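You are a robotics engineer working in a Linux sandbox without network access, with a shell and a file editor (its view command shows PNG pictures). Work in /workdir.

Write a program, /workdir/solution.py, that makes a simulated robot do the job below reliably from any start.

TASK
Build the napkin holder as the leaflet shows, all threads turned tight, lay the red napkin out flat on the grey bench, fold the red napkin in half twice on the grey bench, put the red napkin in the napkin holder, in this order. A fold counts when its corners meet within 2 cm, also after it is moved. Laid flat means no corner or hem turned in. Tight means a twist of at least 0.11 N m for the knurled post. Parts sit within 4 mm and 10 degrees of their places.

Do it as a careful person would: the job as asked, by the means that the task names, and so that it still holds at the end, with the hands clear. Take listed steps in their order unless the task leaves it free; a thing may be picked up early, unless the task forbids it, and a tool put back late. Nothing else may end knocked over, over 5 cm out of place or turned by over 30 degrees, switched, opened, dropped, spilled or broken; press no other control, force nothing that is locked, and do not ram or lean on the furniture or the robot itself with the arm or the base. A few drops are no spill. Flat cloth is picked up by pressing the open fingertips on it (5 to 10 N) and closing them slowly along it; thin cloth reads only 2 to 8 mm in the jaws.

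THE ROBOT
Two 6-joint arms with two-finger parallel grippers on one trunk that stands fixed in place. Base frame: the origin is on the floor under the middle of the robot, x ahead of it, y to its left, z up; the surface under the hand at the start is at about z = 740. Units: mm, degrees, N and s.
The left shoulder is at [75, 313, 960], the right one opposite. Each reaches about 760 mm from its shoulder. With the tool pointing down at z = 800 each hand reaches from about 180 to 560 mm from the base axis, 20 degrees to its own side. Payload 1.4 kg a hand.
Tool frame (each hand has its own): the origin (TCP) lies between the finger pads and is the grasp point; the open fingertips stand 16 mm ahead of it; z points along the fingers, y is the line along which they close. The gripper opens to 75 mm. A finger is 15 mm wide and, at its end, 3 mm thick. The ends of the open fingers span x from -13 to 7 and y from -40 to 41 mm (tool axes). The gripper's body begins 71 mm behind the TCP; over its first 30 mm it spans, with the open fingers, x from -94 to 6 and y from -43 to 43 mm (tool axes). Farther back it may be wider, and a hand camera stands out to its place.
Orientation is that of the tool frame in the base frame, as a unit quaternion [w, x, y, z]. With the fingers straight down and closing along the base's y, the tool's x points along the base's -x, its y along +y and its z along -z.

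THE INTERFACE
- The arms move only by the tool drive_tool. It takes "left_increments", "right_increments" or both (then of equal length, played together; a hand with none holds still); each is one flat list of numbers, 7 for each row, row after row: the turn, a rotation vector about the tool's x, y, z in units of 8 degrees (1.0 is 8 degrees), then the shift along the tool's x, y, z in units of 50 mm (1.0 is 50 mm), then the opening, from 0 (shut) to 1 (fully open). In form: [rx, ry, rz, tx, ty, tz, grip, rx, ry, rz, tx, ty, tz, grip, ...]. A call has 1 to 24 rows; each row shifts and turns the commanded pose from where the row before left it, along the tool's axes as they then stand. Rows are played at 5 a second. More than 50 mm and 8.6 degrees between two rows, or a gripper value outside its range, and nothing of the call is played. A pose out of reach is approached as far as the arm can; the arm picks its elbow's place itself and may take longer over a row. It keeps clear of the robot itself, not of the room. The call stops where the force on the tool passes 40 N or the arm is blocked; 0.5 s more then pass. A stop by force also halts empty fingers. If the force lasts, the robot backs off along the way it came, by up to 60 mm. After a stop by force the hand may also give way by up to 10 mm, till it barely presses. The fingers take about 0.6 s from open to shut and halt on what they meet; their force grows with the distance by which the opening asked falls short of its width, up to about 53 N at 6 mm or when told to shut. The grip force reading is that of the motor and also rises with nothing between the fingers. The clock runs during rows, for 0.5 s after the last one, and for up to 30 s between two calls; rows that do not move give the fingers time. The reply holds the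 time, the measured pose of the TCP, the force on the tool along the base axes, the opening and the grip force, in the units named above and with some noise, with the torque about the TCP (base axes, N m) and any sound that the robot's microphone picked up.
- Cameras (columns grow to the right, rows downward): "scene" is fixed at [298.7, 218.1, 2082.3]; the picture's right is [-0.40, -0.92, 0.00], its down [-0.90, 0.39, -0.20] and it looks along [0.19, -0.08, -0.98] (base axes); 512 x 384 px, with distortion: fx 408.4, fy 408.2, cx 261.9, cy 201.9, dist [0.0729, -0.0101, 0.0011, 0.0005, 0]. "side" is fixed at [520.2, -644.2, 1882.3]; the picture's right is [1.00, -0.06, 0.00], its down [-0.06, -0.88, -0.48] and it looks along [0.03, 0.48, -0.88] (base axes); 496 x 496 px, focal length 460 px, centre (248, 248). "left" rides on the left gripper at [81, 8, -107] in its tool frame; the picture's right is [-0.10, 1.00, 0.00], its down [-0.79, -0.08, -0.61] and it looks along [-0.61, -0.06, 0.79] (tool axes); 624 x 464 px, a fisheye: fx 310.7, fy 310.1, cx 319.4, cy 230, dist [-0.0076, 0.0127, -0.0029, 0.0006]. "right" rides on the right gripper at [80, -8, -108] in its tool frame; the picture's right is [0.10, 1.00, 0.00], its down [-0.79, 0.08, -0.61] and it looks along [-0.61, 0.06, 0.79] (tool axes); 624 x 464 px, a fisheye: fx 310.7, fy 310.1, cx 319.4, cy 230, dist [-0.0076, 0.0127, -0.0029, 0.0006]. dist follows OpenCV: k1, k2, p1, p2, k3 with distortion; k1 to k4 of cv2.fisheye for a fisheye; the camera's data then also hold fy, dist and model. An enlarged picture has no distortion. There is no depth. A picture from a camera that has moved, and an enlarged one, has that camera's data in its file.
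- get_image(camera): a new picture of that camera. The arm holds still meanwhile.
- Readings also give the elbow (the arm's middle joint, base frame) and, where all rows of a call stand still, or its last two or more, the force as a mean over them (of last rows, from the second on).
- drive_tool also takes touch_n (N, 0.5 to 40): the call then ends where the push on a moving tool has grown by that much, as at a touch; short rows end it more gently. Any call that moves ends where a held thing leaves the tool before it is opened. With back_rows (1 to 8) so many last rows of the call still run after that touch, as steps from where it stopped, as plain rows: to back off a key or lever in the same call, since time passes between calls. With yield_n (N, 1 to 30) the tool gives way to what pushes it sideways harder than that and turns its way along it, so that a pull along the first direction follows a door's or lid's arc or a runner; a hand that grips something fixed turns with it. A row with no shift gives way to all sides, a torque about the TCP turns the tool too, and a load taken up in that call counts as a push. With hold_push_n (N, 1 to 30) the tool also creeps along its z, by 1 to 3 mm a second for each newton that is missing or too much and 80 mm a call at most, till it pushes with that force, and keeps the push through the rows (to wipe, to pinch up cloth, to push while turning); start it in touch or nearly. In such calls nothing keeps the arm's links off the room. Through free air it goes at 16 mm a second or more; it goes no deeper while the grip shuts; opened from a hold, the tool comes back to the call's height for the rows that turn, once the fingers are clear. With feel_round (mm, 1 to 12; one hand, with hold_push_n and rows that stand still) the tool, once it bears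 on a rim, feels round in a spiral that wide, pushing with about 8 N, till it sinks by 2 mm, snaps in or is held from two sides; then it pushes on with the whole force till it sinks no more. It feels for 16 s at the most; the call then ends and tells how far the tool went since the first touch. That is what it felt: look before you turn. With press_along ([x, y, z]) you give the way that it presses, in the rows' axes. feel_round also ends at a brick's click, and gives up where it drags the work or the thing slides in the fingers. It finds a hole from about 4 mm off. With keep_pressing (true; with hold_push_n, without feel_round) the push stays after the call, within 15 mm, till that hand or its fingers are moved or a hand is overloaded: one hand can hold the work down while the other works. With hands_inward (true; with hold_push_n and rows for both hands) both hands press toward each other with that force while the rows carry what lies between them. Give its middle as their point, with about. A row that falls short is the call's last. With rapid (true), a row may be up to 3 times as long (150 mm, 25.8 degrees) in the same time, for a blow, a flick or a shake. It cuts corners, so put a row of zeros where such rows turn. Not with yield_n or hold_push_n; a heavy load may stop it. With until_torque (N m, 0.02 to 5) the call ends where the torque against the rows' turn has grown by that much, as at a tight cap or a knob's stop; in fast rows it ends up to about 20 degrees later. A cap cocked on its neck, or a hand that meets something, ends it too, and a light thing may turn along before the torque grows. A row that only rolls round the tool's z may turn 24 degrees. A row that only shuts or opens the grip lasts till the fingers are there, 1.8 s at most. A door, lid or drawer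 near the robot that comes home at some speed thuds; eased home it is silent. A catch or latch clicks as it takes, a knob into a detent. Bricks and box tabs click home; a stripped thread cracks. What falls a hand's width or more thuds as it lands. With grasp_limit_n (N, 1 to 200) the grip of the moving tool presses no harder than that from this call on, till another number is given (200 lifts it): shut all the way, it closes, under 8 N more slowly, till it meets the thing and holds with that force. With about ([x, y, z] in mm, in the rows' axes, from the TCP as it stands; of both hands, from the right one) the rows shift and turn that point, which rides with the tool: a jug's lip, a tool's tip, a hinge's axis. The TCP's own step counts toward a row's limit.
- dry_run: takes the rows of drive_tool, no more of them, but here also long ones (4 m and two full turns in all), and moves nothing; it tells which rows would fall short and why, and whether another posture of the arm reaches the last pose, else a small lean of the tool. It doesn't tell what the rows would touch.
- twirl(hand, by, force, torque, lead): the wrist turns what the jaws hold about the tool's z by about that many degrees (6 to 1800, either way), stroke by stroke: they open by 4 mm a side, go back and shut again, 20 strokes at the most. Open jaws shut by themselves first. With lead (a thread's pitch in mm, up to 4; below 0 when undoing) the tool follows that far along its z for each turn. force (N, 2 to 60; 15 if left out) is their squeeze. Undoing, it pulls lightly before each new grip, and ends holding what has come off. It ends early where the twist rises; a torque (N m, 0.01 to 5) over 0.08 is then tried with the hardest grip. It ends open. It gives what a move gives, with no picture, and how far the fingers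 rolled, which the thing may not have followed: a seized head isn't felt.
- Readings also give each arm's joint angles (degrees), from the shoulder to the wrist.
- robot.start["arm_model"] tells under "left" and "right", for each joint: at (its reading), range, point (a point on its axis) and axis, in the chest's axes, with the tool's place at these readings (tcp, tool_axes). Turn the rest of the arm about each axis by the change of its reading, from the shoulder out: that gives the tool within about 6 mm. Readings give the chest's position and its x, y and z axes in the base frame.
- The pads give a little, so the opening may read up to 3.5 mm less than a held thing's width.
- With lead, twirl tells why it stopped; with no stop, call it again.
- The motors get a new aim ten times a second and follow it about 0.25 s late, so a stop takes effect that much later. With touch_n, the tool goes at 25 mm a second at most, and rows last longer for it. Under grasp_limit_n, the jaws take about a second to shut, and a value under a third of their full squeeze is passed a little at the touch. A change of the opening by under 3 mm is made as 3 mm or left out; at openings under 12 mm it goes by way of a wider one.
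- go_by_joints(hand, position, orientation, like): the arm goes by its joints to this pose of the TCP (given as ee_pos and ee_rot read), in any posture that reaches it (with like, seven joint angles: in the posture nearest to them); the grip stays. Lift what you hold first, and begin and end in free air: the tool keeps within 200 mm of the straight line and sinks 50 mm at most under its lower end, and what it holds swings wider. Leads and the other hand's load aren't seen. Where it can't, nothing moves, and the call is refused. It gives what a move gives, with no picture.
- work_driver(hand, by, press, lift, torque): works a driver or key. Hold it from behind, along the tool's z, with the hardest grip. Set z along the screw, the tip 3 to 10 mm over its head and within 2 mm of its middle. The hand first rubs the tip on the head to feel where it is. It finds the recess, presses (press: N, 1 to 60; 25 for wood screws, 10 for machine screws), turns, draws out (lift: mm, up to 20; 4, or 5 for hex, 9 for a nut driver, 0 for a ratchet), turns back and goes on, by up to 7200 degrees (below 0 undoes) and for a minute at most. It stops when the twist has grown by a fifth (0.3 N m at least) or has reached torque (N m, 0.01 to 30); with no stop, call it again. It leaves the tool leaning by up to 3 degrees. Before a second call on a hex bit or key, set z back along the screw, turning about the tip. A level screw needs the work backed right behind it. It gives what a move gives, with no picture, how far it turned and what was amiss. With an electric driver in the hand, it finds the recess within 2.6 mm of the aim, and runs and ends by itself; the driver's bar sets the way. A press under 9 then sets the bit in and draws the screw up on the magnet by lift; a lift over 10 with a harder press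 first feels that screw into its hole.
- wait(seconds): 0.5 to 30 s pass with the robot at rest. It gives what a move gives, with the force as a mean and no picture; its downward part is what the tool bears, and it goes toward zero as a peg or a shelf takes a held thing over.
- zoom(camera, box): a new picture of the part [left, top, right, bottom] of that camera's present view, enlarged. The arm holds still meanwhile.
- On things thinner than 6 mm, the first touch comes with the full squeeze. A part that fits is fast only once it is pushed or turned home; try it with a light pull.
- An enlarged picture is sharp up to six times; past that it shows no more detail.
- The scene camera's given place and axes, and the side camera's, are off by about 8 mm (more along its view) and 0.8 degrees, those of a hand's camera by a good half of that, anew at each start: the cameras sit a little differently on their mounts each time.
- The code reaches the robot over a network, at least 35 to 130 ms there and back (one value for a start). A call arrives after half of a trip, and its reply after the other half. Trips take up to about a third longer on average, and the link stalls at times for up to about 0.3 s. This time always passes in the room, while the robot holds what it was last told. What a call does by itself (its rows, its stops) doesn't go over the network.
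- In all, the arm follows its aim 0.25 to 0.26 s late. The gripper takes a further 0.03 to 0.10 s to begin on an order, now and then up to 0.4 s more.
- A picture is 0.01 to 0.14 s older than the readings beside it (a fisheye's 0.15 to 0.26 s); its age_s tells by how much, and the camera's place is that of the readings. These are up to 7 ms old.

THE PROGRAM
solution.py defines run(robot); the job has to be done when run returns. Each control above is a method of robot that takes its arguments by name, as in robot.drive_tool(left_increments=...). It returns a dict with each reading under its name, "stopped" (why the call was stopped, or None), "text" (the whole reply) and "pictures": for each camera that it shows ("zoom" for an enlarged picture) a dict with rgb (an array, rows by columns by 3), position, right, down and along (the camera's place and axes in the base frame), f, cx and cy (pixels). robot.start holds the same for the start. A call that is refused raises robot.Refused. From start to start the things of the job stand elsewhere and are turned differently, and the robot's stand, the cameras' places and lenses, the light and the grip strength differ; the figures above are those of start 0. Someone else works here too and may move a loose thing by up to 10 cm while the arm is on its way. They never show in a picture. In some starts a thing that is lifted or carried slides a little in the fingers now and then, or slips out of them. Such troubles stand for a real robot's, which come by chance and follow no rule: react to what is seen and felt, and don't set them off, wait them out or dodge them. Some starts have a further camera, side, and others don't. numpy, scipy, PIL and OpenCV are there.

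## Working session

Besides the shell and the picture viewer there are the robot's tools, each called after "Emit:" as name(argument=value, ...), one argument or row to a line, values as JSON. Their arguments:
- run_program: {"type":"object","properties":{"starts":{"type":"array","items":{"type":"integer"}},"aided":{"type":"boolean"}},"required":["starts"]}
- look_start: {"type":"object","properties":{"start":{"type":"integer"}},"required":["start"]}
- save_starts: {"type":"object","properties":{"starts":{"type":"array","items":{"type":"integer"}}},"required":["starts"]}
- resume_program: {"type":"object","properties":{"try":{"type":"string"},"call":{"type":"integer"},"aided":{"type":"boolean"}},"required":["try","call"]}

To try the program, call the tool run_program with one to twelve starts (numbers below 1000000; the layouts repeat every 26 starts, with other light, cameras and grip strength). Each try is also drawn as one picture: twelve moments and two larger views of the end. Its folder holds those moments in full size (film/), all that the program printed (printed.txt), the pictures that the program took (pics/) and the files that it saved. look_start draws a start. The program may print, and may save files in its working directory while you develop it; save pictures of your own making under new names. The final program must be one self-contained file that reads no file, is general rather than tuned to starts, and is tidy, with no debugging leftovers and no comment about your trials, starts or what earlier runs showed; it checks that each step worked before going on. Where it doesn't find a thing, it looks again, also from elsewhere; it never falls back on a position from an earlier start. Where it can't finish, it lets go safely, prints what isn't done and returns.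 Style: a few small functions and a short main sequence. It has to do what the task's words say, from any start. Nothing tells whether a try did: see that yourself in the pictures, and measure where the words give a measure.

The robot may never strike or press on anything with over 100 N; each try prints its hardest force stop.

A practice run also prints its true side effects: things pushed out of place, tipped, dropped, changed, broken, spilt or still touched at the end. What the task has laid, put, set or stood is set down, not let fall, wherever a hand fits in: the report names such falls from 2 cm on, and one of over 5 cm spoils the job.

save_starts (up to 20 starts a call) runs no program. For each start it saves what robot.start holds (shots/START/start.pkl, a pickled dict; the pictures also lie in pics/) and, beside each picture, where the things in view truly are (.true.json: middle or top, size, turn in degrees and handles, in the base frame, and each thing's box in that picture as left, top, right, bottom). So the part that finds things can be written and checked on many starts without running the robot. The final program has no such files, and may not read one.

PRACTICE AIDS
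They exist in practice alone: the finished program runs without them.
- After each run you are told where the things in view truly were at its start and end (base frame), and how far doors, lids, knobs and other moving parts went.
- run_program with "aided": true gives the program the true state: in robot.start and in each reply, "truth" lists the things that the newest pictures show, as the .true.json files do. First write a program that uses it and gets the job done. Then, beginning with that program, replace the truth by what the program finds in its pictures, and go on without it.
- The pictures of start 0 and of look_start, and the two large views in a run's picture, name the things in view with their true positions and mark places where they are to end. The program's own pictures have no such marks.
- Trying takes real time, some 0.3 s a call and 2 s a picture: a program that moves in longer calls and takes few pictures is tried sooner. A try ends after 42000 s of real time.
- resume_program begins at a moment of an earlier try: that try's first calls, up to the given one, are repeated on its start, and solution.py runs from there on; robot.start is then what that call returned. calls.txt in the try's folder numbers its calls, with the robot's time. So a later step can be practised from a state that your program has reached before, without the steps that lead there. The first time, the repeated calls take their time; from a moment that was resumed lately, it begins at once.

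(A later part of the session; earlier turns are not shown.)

```bash
cd /workdir && cat src/i_napkin.py
```

```text
# ---------------------------------------------------------------- spreading and folding the napkin

def tip_pinches(cloth, tip, inward, neat):
    """The ways to pinch at a tip of the outline, for a ridge that has the cloth on its inward side."""
    pinches = []
    if tip.true > 0.4:
        hem, side = sorted(tip.ways, key=lambda way: way @ inward)
        skew = wrap(heading(side) - heading(inward))
        pinches += [Pinch(tip.place + SIDE_INSET * hem + HEM_INSET * side, turn(Z, by)[:2, :2] @ side, abs(by) / 2, skew) for by in (0, 12, -12)]
    spots = tip.place + box(range(-50, 51, 3), range(-50, 51, 3), (0,))[:, :2]
    for by in () if neat else (0, 30, -30, 60, -60, 90):
        closing = turn(Z, by)[:2, :2] @ inward
        depth = np.minimum(*(cloth.read(cloth.depth, spots + s * PINCH_OPENING / 2 * closing) for s in (1, -1)))
        misses = norm(spots - tip.place) + 50 * np.maximum(0, 10 - depth)
        pinches.append(Pinch(spots[misses.argmin()], closing, abs(by) / 8 + misses.min() / 4, exact=False))
    return sorted(pinches, key=lambda pinch: pinch.cost)


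def hem_points(cloth, corner):
    """Places on the hems that run straight from a true corner, as far as the cloth lies flat there; given as tips."""
    for way, inward in (corner.ways, corner.ways[::-1]):
        place = corner.place + 50 * way
        for gone in range(75, 351, 25):
            last, place = place, cloth.edge(place + 25 * way, -inward)
            if norm(place - last) > 26.5 or cloth.squareness(norm(cloth.plan.points[..., :2] - last - 25 * inward) < 45, way) < 0.4:
                break
            way = unit(way + unit(place - last))
            inward = square_to(way) * np.sign(square_to(way) @ inward)
            if gone >= 125:
                yield Tip(place, np.array([-way, inward]), 90, 0.41)


def holds(room, cloth):
    """Pairs of tips by which to lift the napkin, with their promise: true corners, a hem between them, a wide span, and the near side, which hung lowest."""
    on_hems = [(tip, point) for tip in cloth.tips if tip.true > 0.4 for point in hem_points(cloth, tip)]
    for a, b in [*itertools.combinations(cloth.tips, 2), *on_hems]:
        span, along = norm(b.place - a.place), unit(b.place - a.place)
        inward = square_to(along) * np.sign((cloth.centre - a.place) @ square_to(along))
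        beyond = max(cloth.read(cloth.depth, np.linspace(a.place, b.place, 20)))
        hem = max(tip.true * (max(tip.ways @ way) > 0.97) for tip, way in ((a, along), (b, -along))) * (beyond < 20)
        far = min(a.place[0], b.place[0]) - cloth.outline[:, 0].min()
        if 120 < span < NAPKIN + 25:
            offsets = cloth.plan.points[..., :2] - a.place
            hem += max(0, cloth.squareness((np.abs(offsets @ inward - 30) < 40) & (np.abs(offsets @ along - span / 2) < span / 2), along)) / 2
            yield 100 * (a.true + b.true) + 70 * hem + 0.4 * span - beyond - 0.3 * (a.angle + b.angle + far) + 10 * room.whims(()), a, b, inward


def plan_spread(room, cloth, may_finish):
    """The most promising lift. Held by two true corners, the napkin is pulled toward the robot and should come to lie flat.
    Else it is pulled away, which leaves the corners that hung lowest near at hand."""
    yaw, depth = heading(room.bench[:, 0]), NAPKIN - HEM_INSET - PINCH_OPENING / 2
    toward = free_place(room, (NAPKIN, NAPKIN), yaw, (410, 20)) @ shift(NAPKIN / 2 - depth)
    away = free_place(room, (230, NAPKIN + 50), yaw + 180, (415, 30)) @ shift(-115)
    best = (-np.inf, None)
    for promise, a, b, inward in sorted(holds(room, cloth), key=lambda hold: -hold[0])[:40]:
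        for neat in (True, False)[not (may_finish and min(a.true, b.true) > 0.42 and inward[0] > 0):]:
            if promise + 100 * neat - 15 > best[0]:
                pinches = [tip_pinches(cloth, tip, inward, neat) for tip in (a, b)]
                way = (inward, toward, HEM_PULL) if neat else (-inward * np.sign(inward[0]), away, ROUGH_PULL)
                drape = Drape(room, pinches, *way, NAPKIN + 5).plan()
                print("   hold", a.place.round(), b.place.round(), round(a.true, 2), round(b.true, 2), round(promise), round(heading(inward)), neat, drape.cost)
                best = max(best, (promise + 100 * neat - drape.cost, drape), key=lambda choice: choice[0])
    for tip in sorted(cloth.tips, key=lambda tip: tip.angle - 100 * tip.true + 10 * room.whims(())):
        for hand in room.rig.hands if best[1] is None else ():
            drape = Drape(room, [tip_pinches(cloth, tip, unit(cloth.centre - tip.place), False)], -X[:2], away, ROUGH_PULL).plan(hand)
            best = max(best, (-drape.cost, drape), key=lambda choice: choice[0])
    require(best[1], "no part of the napkin is within reach")
    return best[1]


def plan_smoothing(room, cloth):
    """Pull apart the ends of the shorter diagonal of a nearly flat napkin, if that falls short."""
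    frame = cloth.rectangle()[0]
    diagonals = [cloth.outline[[reach.argmin(), reach.argmax()]] for reach in (cloth.outline @ (frame[:2, 0] + s * frame[:2, 1]) for s in (1, -1))]
    for a, b in sorted(diagonals, key=lambda ends: norm(ends[1] - ends[0])):
        if 440 < norm(b - a) < DIAGONAL - 6:
            slide = Slide(room, np.array([a, b]) + np.outer((22, -22), unit(b - a)), widest=DIAGONAL - 38).plan()
            if slide.grips:
                return slide
    return None


def is_flat(cloth, leeway=0.0):
    """Whether the napkin lies flat with no corner or hem turned in."""
    corners = np.array([tip.place for tip in cloth.tips if tip.true > 0.2 * 0.5 ** leeway])
    if len(corners) != 4 or cloth.share < 0.95 - leeway / 300:
        return False
    hems = np.linspace(corners, np.roll(corners, 1, 0), 24)
    return norm(hems[-1] - hems[0]).min() > NAPKIN - 15 - leeway and norm(hems[..., None, :] - cloth.outline).min(-1).max() < 12 + leeway


def plan_first_fold(room, cloth):
    """An inner layer slips through the jaws. So this fold leaves the lower layer a brim, by which it is held for the second one."""
    expect(cloth.share > 0.9, "the napkin does not lie flat")
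    inward, yaw = cloth.side(X[:2])[0], heading(room.bench[:, 0])
    corners = [min(cloth.tips, key=lambda tip: tip.place @ (inward + s * square_to(inward))) for s in (1, -1)]
    end = free_place(room, (NAPKIN / 2 + 60, NAPKIN), yaw, (440, 10)) @ shift(BRIM_AIM - NAPKIN / 4)
    return Lap(room, [tip_pinches(cloth, tip._replace(true=1), inward, True) for tip in corners], inward, end, LAP_PULL, NAPKIN + 5).plan()


def middle_pinches(cloth, across, insets, aside=0.0):
    """Pinches just inside the edges that lie in a direction and against it, on the napkin's middle line or `aside` farther from the robot."""
    across, middle, half = cloth.side(across)
    along, steps, pinches, stripes = square_to(across) * np.sign(square_to(across)[0]), np.arange(-225, 226), [], []
    for outward, inset in zip((across, -across), insets):
        edge = middle + half * outward
        covered = cloth.read(cloth.mask, strip(edge, along, steps, np.arange(15, 45, 3)[:, None] * -outward)).mean(1)
        place = cloth.edge(edge + along * (covered @ steps / covered.sum() + aside), outward) - inset * outward
        pinches.append(place)
        stripes.append(stripe_wave(cloth.read(cloth.red, strip(place, along, steps[150:300], np.arange(8, 24, 2)[:, None] * -outward)), steps[150:300]))
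    askew = wave_shift(stripes[0] / stripes[1]) / 2
    return [Pinch(place + by * along, along, even=True) for place, by in zip(pinches, (askew, -askew))]


def fold_drape(room, brim, closed):
    """Lift the once folded napkin by its middle line, so that the halves hang side by side, and pull them out together."""
    pinches = [[brim._replace(opening=48, press=9, brim=True, leans=(20, 27))], [closed._replace(opening=48, press=9)]]
    for wanted in ((400, 110), (390, 10), (450, 10)):
        middle = free_place(room, (NAPKIN / 2, NAPKIN / 2 + 40), heading(room.bench[:, 0]), wanted)
        drape = Drape(room, pinches, middle[:2, 0], middle @ shift(PINCH_OPENING / 2 - NAPKIN / 4), FOLD_PULL).plan()
        if drape.grips:
            break
    return drape


def plan_turn(room, cloth, opened):
    """Turn the once folded napkin on the bench, so that both hands reach the middle of its long edges. `opened` points to its open edge."""
    check_first_fold(cloth, opened)
    opened, middle, _ = cloth.side(opened)
    start, best = flat_pose(*middle, heading(opened), CLOTH_Z), (np.inf, None)
    for by, aside in itertools.product((100, -100, 112, -112), (5, 35)):
        end = free_place(room, (NAPKIN / 2, NAPKIN), heading(-room.bench[:, 0]) + by, (400, aside), 45)
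        fold = fold_drape(room, *(Pinch(carry(end, (x, 0, 0))[:2], end[:2, 1]) for x in (NAPKIN / 4 - 6, 10 - NAPKIN / 4)))
        if fold.cost < best[0]:
            slide = Slide(room, carry(start, np.outer((1, -1), (np.sign(by) * 65, 85, 0)))[:, :2], end @ inv(start)).plan()
            print("   turn", by, at(end), slide.cost, fold.cost)
            best = min(best, (slide.cost / 2 + fold.cost + 2 * room.whims(()), slide), key=lambda choice: choice[0])
    require(best[1], "the folded napkin cannot be turned")
    return best[1]


def plan_second_fold(room, cloth, opened):
    check_first_fold(cloth, opened)
    return fold_drape(room, *middle_pinches(cloth, opened, (10, 14)))


def check_first_fold(cloth, opened):
    expect(np.all(np.abs(cloth.rectangle()[1] - (NAPKIN / 2 + 5, NAPKIN)) < 14), "the first fold is not even")


def check_second_fold(cloth, inward, opened):
    expect(np.all(np.abs(cloth.rectangle()[1] - NAPKIN / 2 - 4) < 12), "the second fold is not even")


def crease_pinches(cloth, inward, opened):
    """At both ends of the second fold, from which the napkin lies `inward`."""
    (inward, middle, length), (opened, _, half), pinches = cloth.side(inward), cloth.side(opened), []
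    for outward, inset in ((opened, 9), (-opened, 16)):
        corner = middle - length * inward + half * outward
        crease, edge = cloth.edge(corner - 25 * outward, -inward), cloth.edge(corner + 30 * inward, outward)
        pinches.append(Pinch(crease + ((edge - crease) @ outward - inset) * outward, -inward, opening=30))
    return pinches


def stow_scoop(room, pinches):
    """Lift the folded napkin by its second fold, and pull it out in the holder."""
    best = (np.inf, None)
    for yaw, by, back in itertools.product((0, 90, 180, 270), (0, 8, -8), (72, 62)):
        end = room.holder @ turn(Z, yaw + by) @ shift(-back, 0, HOLDER_TOP + 2)
        if end[0, 0] > 0.6:
            scoop = Scoop(room, [[pinch] for pinch in pinches], -pinches[0].closing, end, STOW_PULL).plan()
            best = min(best, (scoop.cost + abs(by) / 2 - back, scoop), key=lambda choice: choice[0])
    return best[1]


def central(room, holder):
    """From 0 to 3, how well both hands can lay the napkin in the holder at this pose."""
    x, y, yaw = *at(holder)[:2], (heading(holder[:3, 0]) + 62) % 90 - 45
    return np.clip(min(43 - abs(x - 468), y + 255 - 8 * room.mishaps, 2 * (25 - abs(yaw))) // 8 + 10, 0, 12) / 4


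def plan_stow(room, cloth, inward, opened):
    """Where the hands do not both reach into the holder, that is first drawn nearer."""
    check_second_fold(cloth, inward, opened)
    pinches = crease_pinches(cloth, inward, opened)
    scoop = stow_scoop(room, pinches)
    if not scoop:
        move_holder(room, cloth, central)
        scoop = stow_scoop(room, pinches)
    require(scoop, "the hands cannot bring the napkin to the holder")
    return scoop


def move_holder(room, cloth, rating):
    """Drag the holder, keeping it clear of the napkin."""
    frame, size = cloth.rectangle()
    room.heap = [Block(frame, (*size / 2, 0), 30)]
    try:
        drag_holder(room, rating)
    finally:
        room.heap = []


# ---------------------------------------------------------------- the job

def let_go_and_look(room):
    """After a mishap with the napkin: leave it, and see where the holder and the board stand."""
    let_go(room.rig, dict.fromkeys(room.rig.hands, PINCH_OPENING), 30)
    relocate_boards(room)


def make(room, what, plan, *ways):
    """Look at the napkin, plan a move, make it and return it; after a mishap, begin again with the look."""
    def step():
        cloth = find_napkin(room)
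        move = plan(room, cloth, *ways)
        move.play(cloth)
        return move
    return persist(room, what, step, lambda: let_go_and_look(room), 4)


def spread(room):
    """Lift the napkin and pull it out, and smooth what is nearly flat, till it lies flat."""
    moves = ""  # so far: r for a rough pull, h for a pull by a hem, s for a smoothing, d for a drag of the holder

    def step():
        nonlocal moves
        cloth = find_napkin(room)
        if is_flat(cloth, np.clip(moves.count("h") - 3, 0, 6)):
            return True
        on_holder = within(np.pad(cloth.outline, [(0, 0), (0, 1)]), room.holder, HOLDER_HALF).any()
        if lane(room, room.holder) < LANE - 40 and not on_holder and moves.count("d") < 2:
            moves += "d"
            return move_holder(room, cloth, roomy)
        lays = moves.rpartition("r")[2].count("h")
        slide = moves.endswith(("h", "hs")) and cloth.share > 0.7 and plan_smoothing(room, cloth)
        move = slide or plan_spread(room, cloth, lays == 0 or lays < 3 and cloth.share > 0.8)
        moves += "s" if slide else "h" if move.pull is HEM_PULL else "r"
        move.play(cloth)
        room.mishaps //= 2
    persist(room, "lay the napkin out flat", step, lambda: let_go_and_look(room), 12)


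def fold_and_stow(room):
    """Each move is planned from a look that checks the move before."""
    opened = -make(room, "fold the napkin", plan_first_fold).end[:2, 0]
    opened = make(room, "turn the napkin", plan_turn, opened).turned(opened)
    fold = make(room, "fold the napkin again", plan_second_fold, opened)
    scoop = make(room, "put the napkin in the holder", plan_stow, fold.end[:2, 0], fold.turned(opened))
    cloth = find_napkin(room)
    check_second_fold(cloth, scoop.end[:2, 0], scoop.turned(fold.turned(opened)))
    expect(within(np.pad(cloth.outline, [(0, 0), (0, 1)]), room.holder, HOLDER_HALF).all(), "the napkin hangs out of the holder")


def serve_napkin(room, rounds=6):
    """A napkin that has come to lie badly is spread and folded afresh."""
    room.heap = []
    for _ in range(rounds):
        try:
            spread(room)
            return fold_and_stow(room)
        except Failed as failure:
            print(f"Beginning again with the napkin: {failure}.")
    raise Failed("the napkin is not lying folded in the holder")


def clear_hands(room):
    """Set down what the hands still hold, and move them out of the way."""
    for hand in room.rig.hands:
        with contextlib.suppress(Failed):
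            if hand.part:
                put_down(room, hand)
        with contextlib.suppress(Failed):
            park(room, hand)


def run(robot):
    room, left = Room(robot), "building the holder, and laying out, folding and stowing the napkin"
    try:
        survey(room)
        build_holder(room)
        left = "laying out, folding and stowing the napkin"
        serve_napkin(room)
        print("Done: the folded napkin lies in the finished holder.")
    except (Failed, robot.Refused) as failure:
        print(f"Not done: {left} ({failure}).")
    clear_hands(room)
```

```bash
cd /workdir && cat src/g_cloth.py src/b_robot.py
```

```text
# ---------------------------------------------------------------- seeing the napkin

NAPKIN, DIAGONAL, CLOTH_Z = 375.0, 530.0, BENCH_Z + 2
STRIPES, FIRST_STRIPE = 50.0, 38.5  # from stripe to stripe, and about how far the first is from a hem
Tip = collections.namedtuple("Tip", "place ways angle true")  # a kink of the outline; `true` is near 1 at a flat corner of the napkin


def redness(logs):
    """High on the napkin, low on its stripes, and about nil on grey and on wood."""
    return logs @ np.float32([1.0, -1.7, 0.7])


def square_to(way):
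    return np.array([-way[1], way[0]])


def strip(start, way, steps, aside):
    """Points at steps along a way, each in a row that reaches aside."""
    return start + steps[:, None, None] * way + aside


def stripe_wave(reds, steps):
    """The stripes of a strip as a complex wave, whose angle tells where they lie."""
    profile = reds.mean(1)
    return (profile.mean() - profile) @ np.exp(2j * np.pi * steps / STRIPES)


def wave_shift(wave):
    return np.angle(wave) * STRIPES / (2 * np.pi)


class Cloth:
    """The napkin as it lies in a plan of the bench."""

    def __init__(self, plan, grey):
        self.plan, self.level, cell = plan, plan.points[0, 0, 2], plan.cell
        red = redness(plan.logs - grey)
        self.red = red = (red - np.median(red[plan.seen & (red < 0.2)])) * plan.seen
        strong = cv2.morphologyEx(np.uint8(red > 0.35), cv2.MORPH_OPEN, disc(3 / cell))
        mask = cv2.morphologyEx(strong, cv2.MORPH_CLOSE, disc(16 / cell)) | cv2.dilate(strong, disc(16 / cell)) & (red > 0.08)
        mask = np.uint8(cv2.GaussianBlur(np.float32(mask), (0, 0), 2 / cell) > 0.7)
        contour = max(cv2.findContours(mask, cv2.RETR_EXTERNAL, cv2.CHAIN_APPROX_NONE)[0], key=cv2.contourArea, default=None)
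        require(contour is not None and cv2.contourArea(contour) * cell ** 2 > 8000, "the napkin is not in sight")
        self.mask = cv2.drawContours(np.zeros_like(mask), [contour], 0, 1, -1)
        self.depth = cv2.distanceTransform(self.mask, cv2.DIST_L2, 5) * cell
        self.share = self.mask.sum() * (cell / NAPKIN) ** 2
        self.centre = plan.place(np.argwhere(self.mask).mean(0))
        line = ndimage.gaussian_filter1d(plan.place(contour[:, 0, ::-1]), 1.5, axis=0, mode="wrap")
        gone = np.r_[0, np.cumsum(norm(np.diff(line, axis=0)))]
        self.outline = np.stack([np.interp(np.arange(0, gone[-1]), gone, c) for c in line.T], -1)
        slope = sum(part * cv2.Sobel(cv2.GaussianBlur(red, (0, 0), 1.5 / cell), -1, *order) for part, order in ((1, (0, 1)), (1j, (1, 0))))
        self.weave = slope ** 4 / (np.abs(slope) ** 2 + 1e-6) * (self.depth > 5)

    def read(self, image, points):
        cells = self.plan.cells(points)[..., ::-1]
        return sample(np.float32(image), cells.reshape(len(cells), -1, 2)).reshape(cells.shape[:-1])

    def squareness(self, where, way):
        """From -1 to 1, how well the stripes in a part of the plan run along and across a direction."""
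        weave = self.weave[where]
        return (weave.sum() / complex(*unit(way)) ** 4).real / (np.abs(weave).sum() + 1e-3)

    def tips(self, arm=26):
        ahead, behind = (unit(np.roll(self.outline, s, 0) - self.outline) for s in (-arm, arm))
        angles = np.degrees(np.arccos(np.clip((ahead * behind).sum(1), -1, 1)))
        angles[self.read(self.mask, self.outline + 8 * unit(ahead + behind)) < 0.5] = 180
        return [self.tip(i, angles[i]) for i in np.flatnonzero((angles == ndimage.minimum_filter1d(angles, arm, mode="wrap")) & (angles < 155))]

    def tip(self, index, angle):
        sides = [np.take(self.outline, index + s * np.arange(8, 52), 0, mode="wrap") for s in (1, -1)]
        ways = np.array([unit(side[22:].mean(0) - side[:22].mean(0)) for side in sides])
        bent = max(np.ptp(side @ square_to(way)) for side, way in zip(sides, ways))
        place = sides[0].mean(0) + ways[0] * np.linalg.lstsq(np.c_[ways[0], -ways[1]], sides[1].mean(0) - sides[0].mean(0), rcond=None)[0][0]
        stripes = self.squareness(norm(self.plan.points[..., :2] - place) < 70, turn(Z, 45)[:2, :2] @ ways.sum(0))
        steps = np.arange(12, 12 + STRIPES)
        tucks = [wave_shift(stripe_wave(self.read(self.red, strip(place, way, steps, steps[::4, None] * other)), steps - FIRST_STRIPE)) for way, other in (ways, ways[::-1])]
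        flaws = np.array([abs(ways[0] @ ways[1]) / 0.35, bent / 7, norm(place - self.outline[index]) / 12, (1 - stripes) / 0.7, *np.divide(tucks, 9)])
        return Tip(place if flaws[2] < 0.7 else self.outline[index], ways, angle, float(np.exp(-(flaws ** 4).sum())))

    def rectangle(self):
        """The pose of the smallest rectangle round the napkin, with y along its longer sides, and its size."""
        middle, size, angle = cv2.minAreaRect(np.float32(self.outline))
        return flat_pose(*middle, angle + 90 * (size[0] > size[1])), np.sort(size)

    def side(self, way):
        """The rectangle's axis that is nearest to a direction, its middle, and its half size along that axis."""
        frame, size = self.rectangle()
        axis = np.abs(way @ frame[:2, :2]).argmax()
        return frame[:2, axis] * np.sign(frame[:2, axis] @ way), at(frame)[:2], size[axis] / 2

    def edge(self, near, outward):
        """Where a line through a point near the outline leaves the napkin."""
        line = near + np.arange(25, -60, -0.5)[:, None] * outward
        return line[np.argmax(self.read(self.mask, line) > 0.5)]

    def margin(self, near, outward):
        """The wave of the top layer's stripes, counted from the outline inward. It moves on by as much as a lower layer sticks out."""
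        steps = np.arange(22, 22 + 2 * STRIPES)
        return stripe_wave(self.read(self.red, strip(self.edge(near, outward), -outward, steps, np.arange(-15, 16, 3)[:, None] * square_to(outward))), steps)

    def lengthwise(self, hem):
        """The wave of the stripes that run along a frame's x, just inside the hem at its origin."""
        steps = np.arange(-175, 175)
        points = strip(at(hem)[:2], hem[:2, 1], steps, np.arange(8, 60, 4)[:, None] * hem[:2, 0])
        seen = self.read(self.plan.seen, points).min(1) > 0.9
        require(seen.sum() > 2 * STRIPES, "the napkin's hem is hidden")
        return stripe_wave(self.read(self.red, points)[seen], steps[seen])


def level(room, place):
    """The height of cloth that lies at a place, on the bench or in the holder."""
    return CLOTH_Z + HOLDER_TOP * within(np.r_[place, 0], room.holder, HOLDER_HALF)


def find_napkin(room):
    """Look at the napkin from above, with the hands out of the way."""
    park(room, *room.rig.hands)
    wide = room.rig.overview()
    rough = Cloth(bench_plan(room, wide, CLOTH_Z, 2.0), room.grey)
    low, high = rough.outline.min(0) - 30, rough.outline.max(0) + 30
    near = room.rig.zoom(wide, box(*zip(low, high), (CLOTH_Z,)))
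    return Cloth(Plan(near, level(room, rough.centre), low, high, 1.0), room.grey)


def lower_hem(room, guess):
    """While the hands hold the napkin up by one hem: the frame of the other, which lies on the bench, and the stripes there."""
    xs, ys = np.arange(-120.0, 90), np.arange(-165.0, 166, 5)
    view = room.rig.zoom(room.rig.overview(), carry(guess, box(xs[[0, -1]], (-190, 190), (0,))))
    cloth = Cloth(bench_plan(room, view, CLOTH_Z, 1.0), room.grey)
    red = cloth.read(cloth.red, strip(at(guess)[:2], guess[:2, 0], xs, ys[:, None] * guess[:2, 1])) > 0.3
    xs, ys = xs[red.argmax(0)][red.any(0)], ys[red.any(0)]
    require(len(ys) > 20, "the napkin's hem is hidden")
    lines = [np.polyfit(ys[[i, j]], xs[[i, j]], 1) for i in range(0, len(ys), 3) for j in range(i + 15, len(ys), 3)]
    near = max((np.abs(np.polyval(line, ys) - xs) < 3 for line in lines), key=np.sum)
    slope, x = np.polyfit(ys[near], xs[near], 1)
    hem = guess @ shift(x) @ turn(Z, -np.degrees(slope))
    return hem, cloth.lengthwise(hem)


def lies_still(room, cloth):
    """Whether no red shows from above beside the place where the napkin lay."""
    plan = bench_plan(room, room.rig.overview(), CLOTH_Z, 3.0)
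    red = plan.points[cv2.erode(np.uint8((redness(plan.logs - room.grey) > 0.5) & plan.seen), disc(1)) > 0][:, :2]
    return sum(cv2.pointPolygonTest(np.float32(cloth.outline[::4]), tuple(point), True) < -10 for point in red) * plan.cell ** 2 < 1000


def seen_shift(hand, cloth, place, guess, reach=18):
    """How far the hand's own camera finds the cloth round a place from where the plan has it."""
    view = hand.picture()
    plan = Plan(view, cloth.level, place + guess[:2] - 64, place + guess[:2] + 64, 1.0)
    valid = plan.seen & ~shaded(plan, view, place_balls(hand.pose, hand_balls(hand.width)[:-8]))
    points = np.dstack(np.mgrid[:128 + 2 * reach, :128 + 2 * reach]) + plan.low - reach - guess[:2]
    scores = cv2.matchTemplate(cloth.read(cloth.red, points), cv2.GaussianBlur(redness(plan.logs), (0, 0), 1.5), cv2.TM_CCOEFF_NORMED, mask=np.uint8(valid))
    best = np.unravel_index(np.nan_to_num(scores).argmax(), scores.shape)
    print("   seen", hand.name, reach - np.array(best), scores[best], valid.mean())
    return guess + np.r_[reach - np.array(best), 0.0] * (scores[best] > 0.75)


def off_middle(hand, cloth, pinch, drawn):
    """By the stripes in the hand's picture, how far along its closing way the jaws stand from the cloth's point that is to be pinched.
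    The cloth has been drawn in from each side by about `drawn`."""
    view, tip, steps = hand.picture(), carry(hand.pose, FINGERTIPS)[:2], 27 + hand.width / 2 + np.arange(STRIPES)
    aside = np.arange(0, 16, 2)[:, None] * square_to(pinch.closing) * np.sign(square_to(pinch.closing) @ (cloth.centre - pinch.place))
    pulls = []
    for way in (pinch.closing, -pinch.closing):
        pixels = view.project(np.pad(strip(tip, way, steps, aside), [(0, 0), (0, 0), (0, 1)], constant_values=CLOTH_Z))
        seen = stripe_wave(redness(np.log(sample(view.rgb, pixels) + 20.0)), steps)
        planned = stripe_wave(cloth.read(cloth.red, strip(pinch.place, way, steps + drawn, aside)), steps)
        pulls.append(wave_shift(planned / seen))
    return (pulls[0] - pulls[1]) / 2


# ---------------------------------------------------------------- moving the arms

JAW_SPAN = 75.0
JOINT_STIFFNESS = np.array([1.2, 1.2, 1.2, 0.3, 0.2, 0.2])  # N m per degree
FLEX = 0.35  # mm per N by which the arm bends beyond its motors


class Hand:
    """One arm. Poses are true ones: the motors' readings corrected by `offsets` and `base`."""

    def __init__(self, rig, name, side):
        self.rig, self.name, self.side = rig, name, side
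        self.offsets, self.base = np.zeros(6), np.zeros(3)
        self.update(rig.robot.start)
        self.command = self.read.copy()
        self.opening = self.width
        self.mount = inv(self.read) @ View(rig.robot.start["pictures"][name]).pose
        self.part = self.grip = self.grasp = None

    def update(self, reply):
        w, x, y, z = reply[self.name + "_ee_rot"]
        self.read = pose(reply[self.name + "_ee_pos"], Rotation.from_quat([x, y, z, w]).as_matrix())
        self.width, self.squeeze = reply[self.name + "_grip_width"], reply[self.name + "_grasp_force"]
        self.force = np.array(reply.get(self.name + "_mean force", reply[self.name + "_wrist_force"]))

    def true(self, read):
        q = inverse(self.side, read)
        return moved(forward(self.side, q + self.offsets) @ inv(forward(self.side, q)) @ read, self.base)

    def motors(self, tool):
        """What the motors read at one or many true poses."""
        q = self.joints(tool)
        return forward(self.side, q) @ inv(forward(self.side, q + self.offsets)) @ moved(tool, -self.base)

    def joints(self, tools):
        """Motor angles for one or many true poses."""
        tools = np.array(tools)
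        tools[..., :3, 3] -= self.base
        return inverse(self.side, tools) - self.offsets

    def slack(self, tools):
        return joint_slack(self.joints(tools))

    @property
    def pose(self):
        return self.true(self.read)

    @property
    def aim(self):
        return self.true(self.command)

    def line(self, goal, step=45.0, start=None):
        """Poses along the straight way to the goal."""
        start = self.aim if start is None else start
        length, angle = apart(start, goal)
        count = int(max(1, np.ceil(length / step), np.ceil(angle / 7.5)))
        return [blend(start, goal, (i + 1) / count) for i in range(count)]

    def arc(self, goal, start=None):
        """Poses along the way on which all joints turn evenly."""
        start = self.aim if start is None else start
        q0, q1 = self.joints(start), self.joints(goal)
        count = max(2, int(np.abs(q1 - q0).max() / 7))
        while True:
            path = [moved(forward(self.side, q + self.offsets), self.base) for q in np.linspace(q0, q1, count + 1)]
            steps = np.array([apart(a, b) for a, b in zip(path, path[1:])]).max(0) / [45, 7.5]
            if steps.max() <= 1:
                return path[1:]
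            count = max(count + 1, int(count * steps.max()))

    def rows(self, path):
        """Turn (pose, opening) pairs into increments, and advance the commanded pose."""
        out = []
        for goal, opening in path:
            if self.slack(goal) < -8:
                raise Mishap(f"the {self.name} hand cannot reach {at(goal).round()}")
            command = self.motors(goal)
            step = untwist(inv(self.command) @ command)
            out += [*(step[3:] / 8), *(step[:3] / 50), np.clip(opening / JAW_SPAN, 0, 1)]
            self.command, self.opening = command, opening
        return [float(v) for v in out]

    def follow(self, poses, opening=None, **options):
        opening = self.opening if opening is None else opening
        return self.rig.drive({self: [(p, opening) for p in poses]}, **options)

    def go(self, goal, step=45.0, opening=None, **options):
        return self.follow(self.line(goal, step), opening, **options)

    def nudge(self, by, step=45.0, **options):
        return self.go(moved(self.aim, by), step, **options)

    def jaws(self, opening, **options):
        """Set the opening and give the fingers time."""
        self.follow([self.aim] * 2, opening, **options)
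        return self.width

    def settle(self, goal, within=1.0, tries=5):
        return self.rig.settle({self: goal}, within, tries)

    def corrected(self, goal, gain=0.8, most=18.0):
        """The aim that should bring the soft joints from where they rest to the goal."""
        q = self.joints(self.aim) + gain * (self.joints(goal) - self.joints(self.pose))
        aim = moved(forward(self.side, q + self.offsets), self.base) if joint_slack(q) > 0 else goal
        return aim if apart(aim, goal)[0] < most else goal

    def pushing(self, tool, force, point=(0, 0, 0)):
        """The aim that makes the soft joints bear on something at this pose with a force at a point of the tool."""
        q = self.joints(tool) + self.offsets
        ways = [carry(forward(self.side, q + 0.01 * e) - forward(self.side, q), point) for e in np.eye(6)]
        torques = np.array(ways) @ force / np.radians(0.01) / 1000
        return moved(forward(self.side, q + torques / JOINT_STIFFNESS), self.base)

    def picture(self):
        return self.mounted(self.rig.picture(self.name))

    def mounted(self, view):
        view.hand, view.tool, view.width = self, self.pose, self.width
        view.pose = view.tool @ self.mount
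        return view


class Rig:
    """The robot with both hands and its cameras."""

    def __init__(self, robot):
        self.robot = robot
        self.left, self.right = Hand(self, "left", 1), Hand(self, "right", -1)
        self.hands = (self.left, self.right)
        self.scene_pose = View(robot.start["pictures"]["scene"]).pose
        self.heard = ""

    def other(self, hand):
        return self.left if hand is self.right else self.right

    def update(self, reply):
        for hand in self.hands:
            hand.update(reply)
            if hand.part is not None:
                hand.part.pose = hand.pose @ hand.grasp
        self.reply = reply
        self.heard += reply.get("heard") or ""
        return reply

    def drive(self, paths, **options):
        """Play (pose, opening) pairs for one or both hands; returns why they were cut short, if they were."""
        count = max(len(path) for path in paths.values())
        paths = {hand: [(hand.aim, None)] + path + path[-1:] * (count - len(path)) for hand, path in paths.items()}
        longest = np.array([47.0, 8.1]) * (3 if options.get("rapid") else 1)
        cuts = np.max([[np.ceil(apart(a, b) / longest + 1e-6).max() for (a, _), (b, _) in zip(path, path[1:])] for path in paths.values()], 0)
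        paths = {hand: [(blend(a, b, (i + 1) / n), opening) for (a, _), (b, opening), n in zip(path, path[1:], cuts) for i in range(int(n))]
                 for hand, path in paths.items()}
        for first in range(0, int(cuts.sum()), 24):
            rows = {hand.name + "_increments": hand.rows(path[first:first + 24]) for hand, path in paths.items()}
            reply = self.update(self.robot.drive_tool(**rows, **options))
            if reply["stopped"] or "hand out of reach" in reply["text"]:
                for hand in paths:
                    hand.command = hand.read.copy()
                return reply["stopped"] or "out of reach"
        return None

    def settle(self, goals, within=1.0, tries=5):
        """Correct the aims till the hands rest at their goals."""
        for _ in range(tries):
            off = {hand: goal for hand, goal in goals.items()
                   if np.any(np.array(apart(hand.pose, goal)) > [within, 0.5 * within])}
            if not off:
                break
            self.drive({hand: [(p, hand.opening) for p in hand.line(hand.corrected(goal))] for hand, goal in off.items()})

    def picture(self, camera):
        return View(self.robot.get_image(camera=camera)["pictures"][camera])

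    def overview(self):
        view = self.picture("scene")
        view.pose = self.scene_pose
        return view

    def zoom(self, view, points, least=80):
        """An enlarged picture of the part of a view that holds the points."""
        pixels = np.clip(view.project(points), 0, view.size)
        half = np.maximum(np.ptp(pixels, axis=0) / 2 + 6, least / 2 * view.size / view.size.max())
        half = np.minimum(half, view.size / 2)
        middle = np.clip((pixels.min(0) + pixels.max(0)) / 2, half, view.size - half)
        corners = [int(round(v)) for v in np.r_[middle - half, middle + half]]
        camera = view.hand.name if view.hand else "scene"
        near = View(self.robot.zoom(camera=camera, box=corners)["pictures"]["zoom"])
        near.pose, near.hand, near.tool, near.width = view.pose, view.hand, view.tool, view.width
        return near
```

```bash
cd /workdir && cat runs/143_start2/printed.txt | cut -c1-220 | tail -30; ls runs/143_start2 | head -40; echo; cat runs/131_start*/printed.txt | cut -c1-220 | tail -20; cat tests/t7.py
```

```text
f1 368 525 x -25  -28  340  341 y 192 -186 -185  184 z -1  -1  -1  -1 10
  down  28 377 x -13  -14  -42  -41 y 193 -184 -179  191 z -1  -1   0  -1 [[-7.0, 185.0, 9.0], [1.0, -179.0, 10.0]]
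 laid  21 371 x -23  -28  -47  -44 y 190 -181 -179  189 z  1   0  -1  -1
f2  21 367 x 184 -182 -182  183 y  64   71   89   85 z  0   0  -1  -1 11
  down   6  46 x 171  167  172  174 y  80   34   72   78 z  0  -1  -1   0 [[-5.0, 70.0, 13.0], [1.0, -70.0, 14.0]]
 laid   6  46 x 171  167  173  174 y  80   34   72   78 z  0  -1  -1   0
calls.pkl
calls.txt
ck_115.pkl
ck_127.pkl
ck_158.pkl
ck_73.pkl
f1.pk
f1.png
f1down.pk
f1down.png
f1downleft.pk
f1downleft.png
f1downright.pk
f1downright.png
f2.pk
f2.png
f2down.pk
f2down.png
f2downleft.pk
f2downleft.png
f2downright.pk
f2downright.png
film
film.png
flat.pk
flat.png
log.txt
pics
printed.txt
solution.py
t.pk
t.png

a 382 x 196 -181 -187  190 y -88  -93  -92  -90 z -1  -1   4  -1 [0.0, 0.0] 8
 draw 365 x 187 -172 -178  181 y -79  -88  -86  -81 z -1  -1   4  -1 [4.1, 57.5] 0.8 [-0.3 -2.   0. ]
 shut 366 x 189 -172 -177  182 y -79  -88  -87  -80 z -1  -1   4  -1 [4.1, 2.0]
 hang  90 x 295  214  207  293 y -96  -97 -102 -110 z 45  46  43  67 [2.0, 2.0]
 down  60 x 183  137  131  166 y -92 -116 -121 -102 z -1  -1  -1  -1 [2.0, 2.0]
 laid  60 x 184  137  131  167 y -92 -116 -121 -101 z -1  -1  -1  -1 [18.0, 16.3]
@guard
def run(robot):
    src = f'090_start{start_no()}'
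    room, _ = restore(robot, src, first_t(src)); relink(room); rig = room.rig
    for h in rig.hands: h.squeeze = 0
    c = look(room, 't'); d = plan_arch(room, c, unit(c.tc.mean(0)[:2] - c.centre)); c = go(room, c, d, 'a')
    for name in 'bc':
        if pair_gaps(c.tc)[-1] > 25: return
        opened = d.end[:2, 1] * next(g[0] for g in d.grips.values() if g[1].brim or g[1].faces)
        d = fold_drape(room, crease_pinches(c, d.end[:2, 0], opened), Scoop); c = go(room, c, d, name)
```

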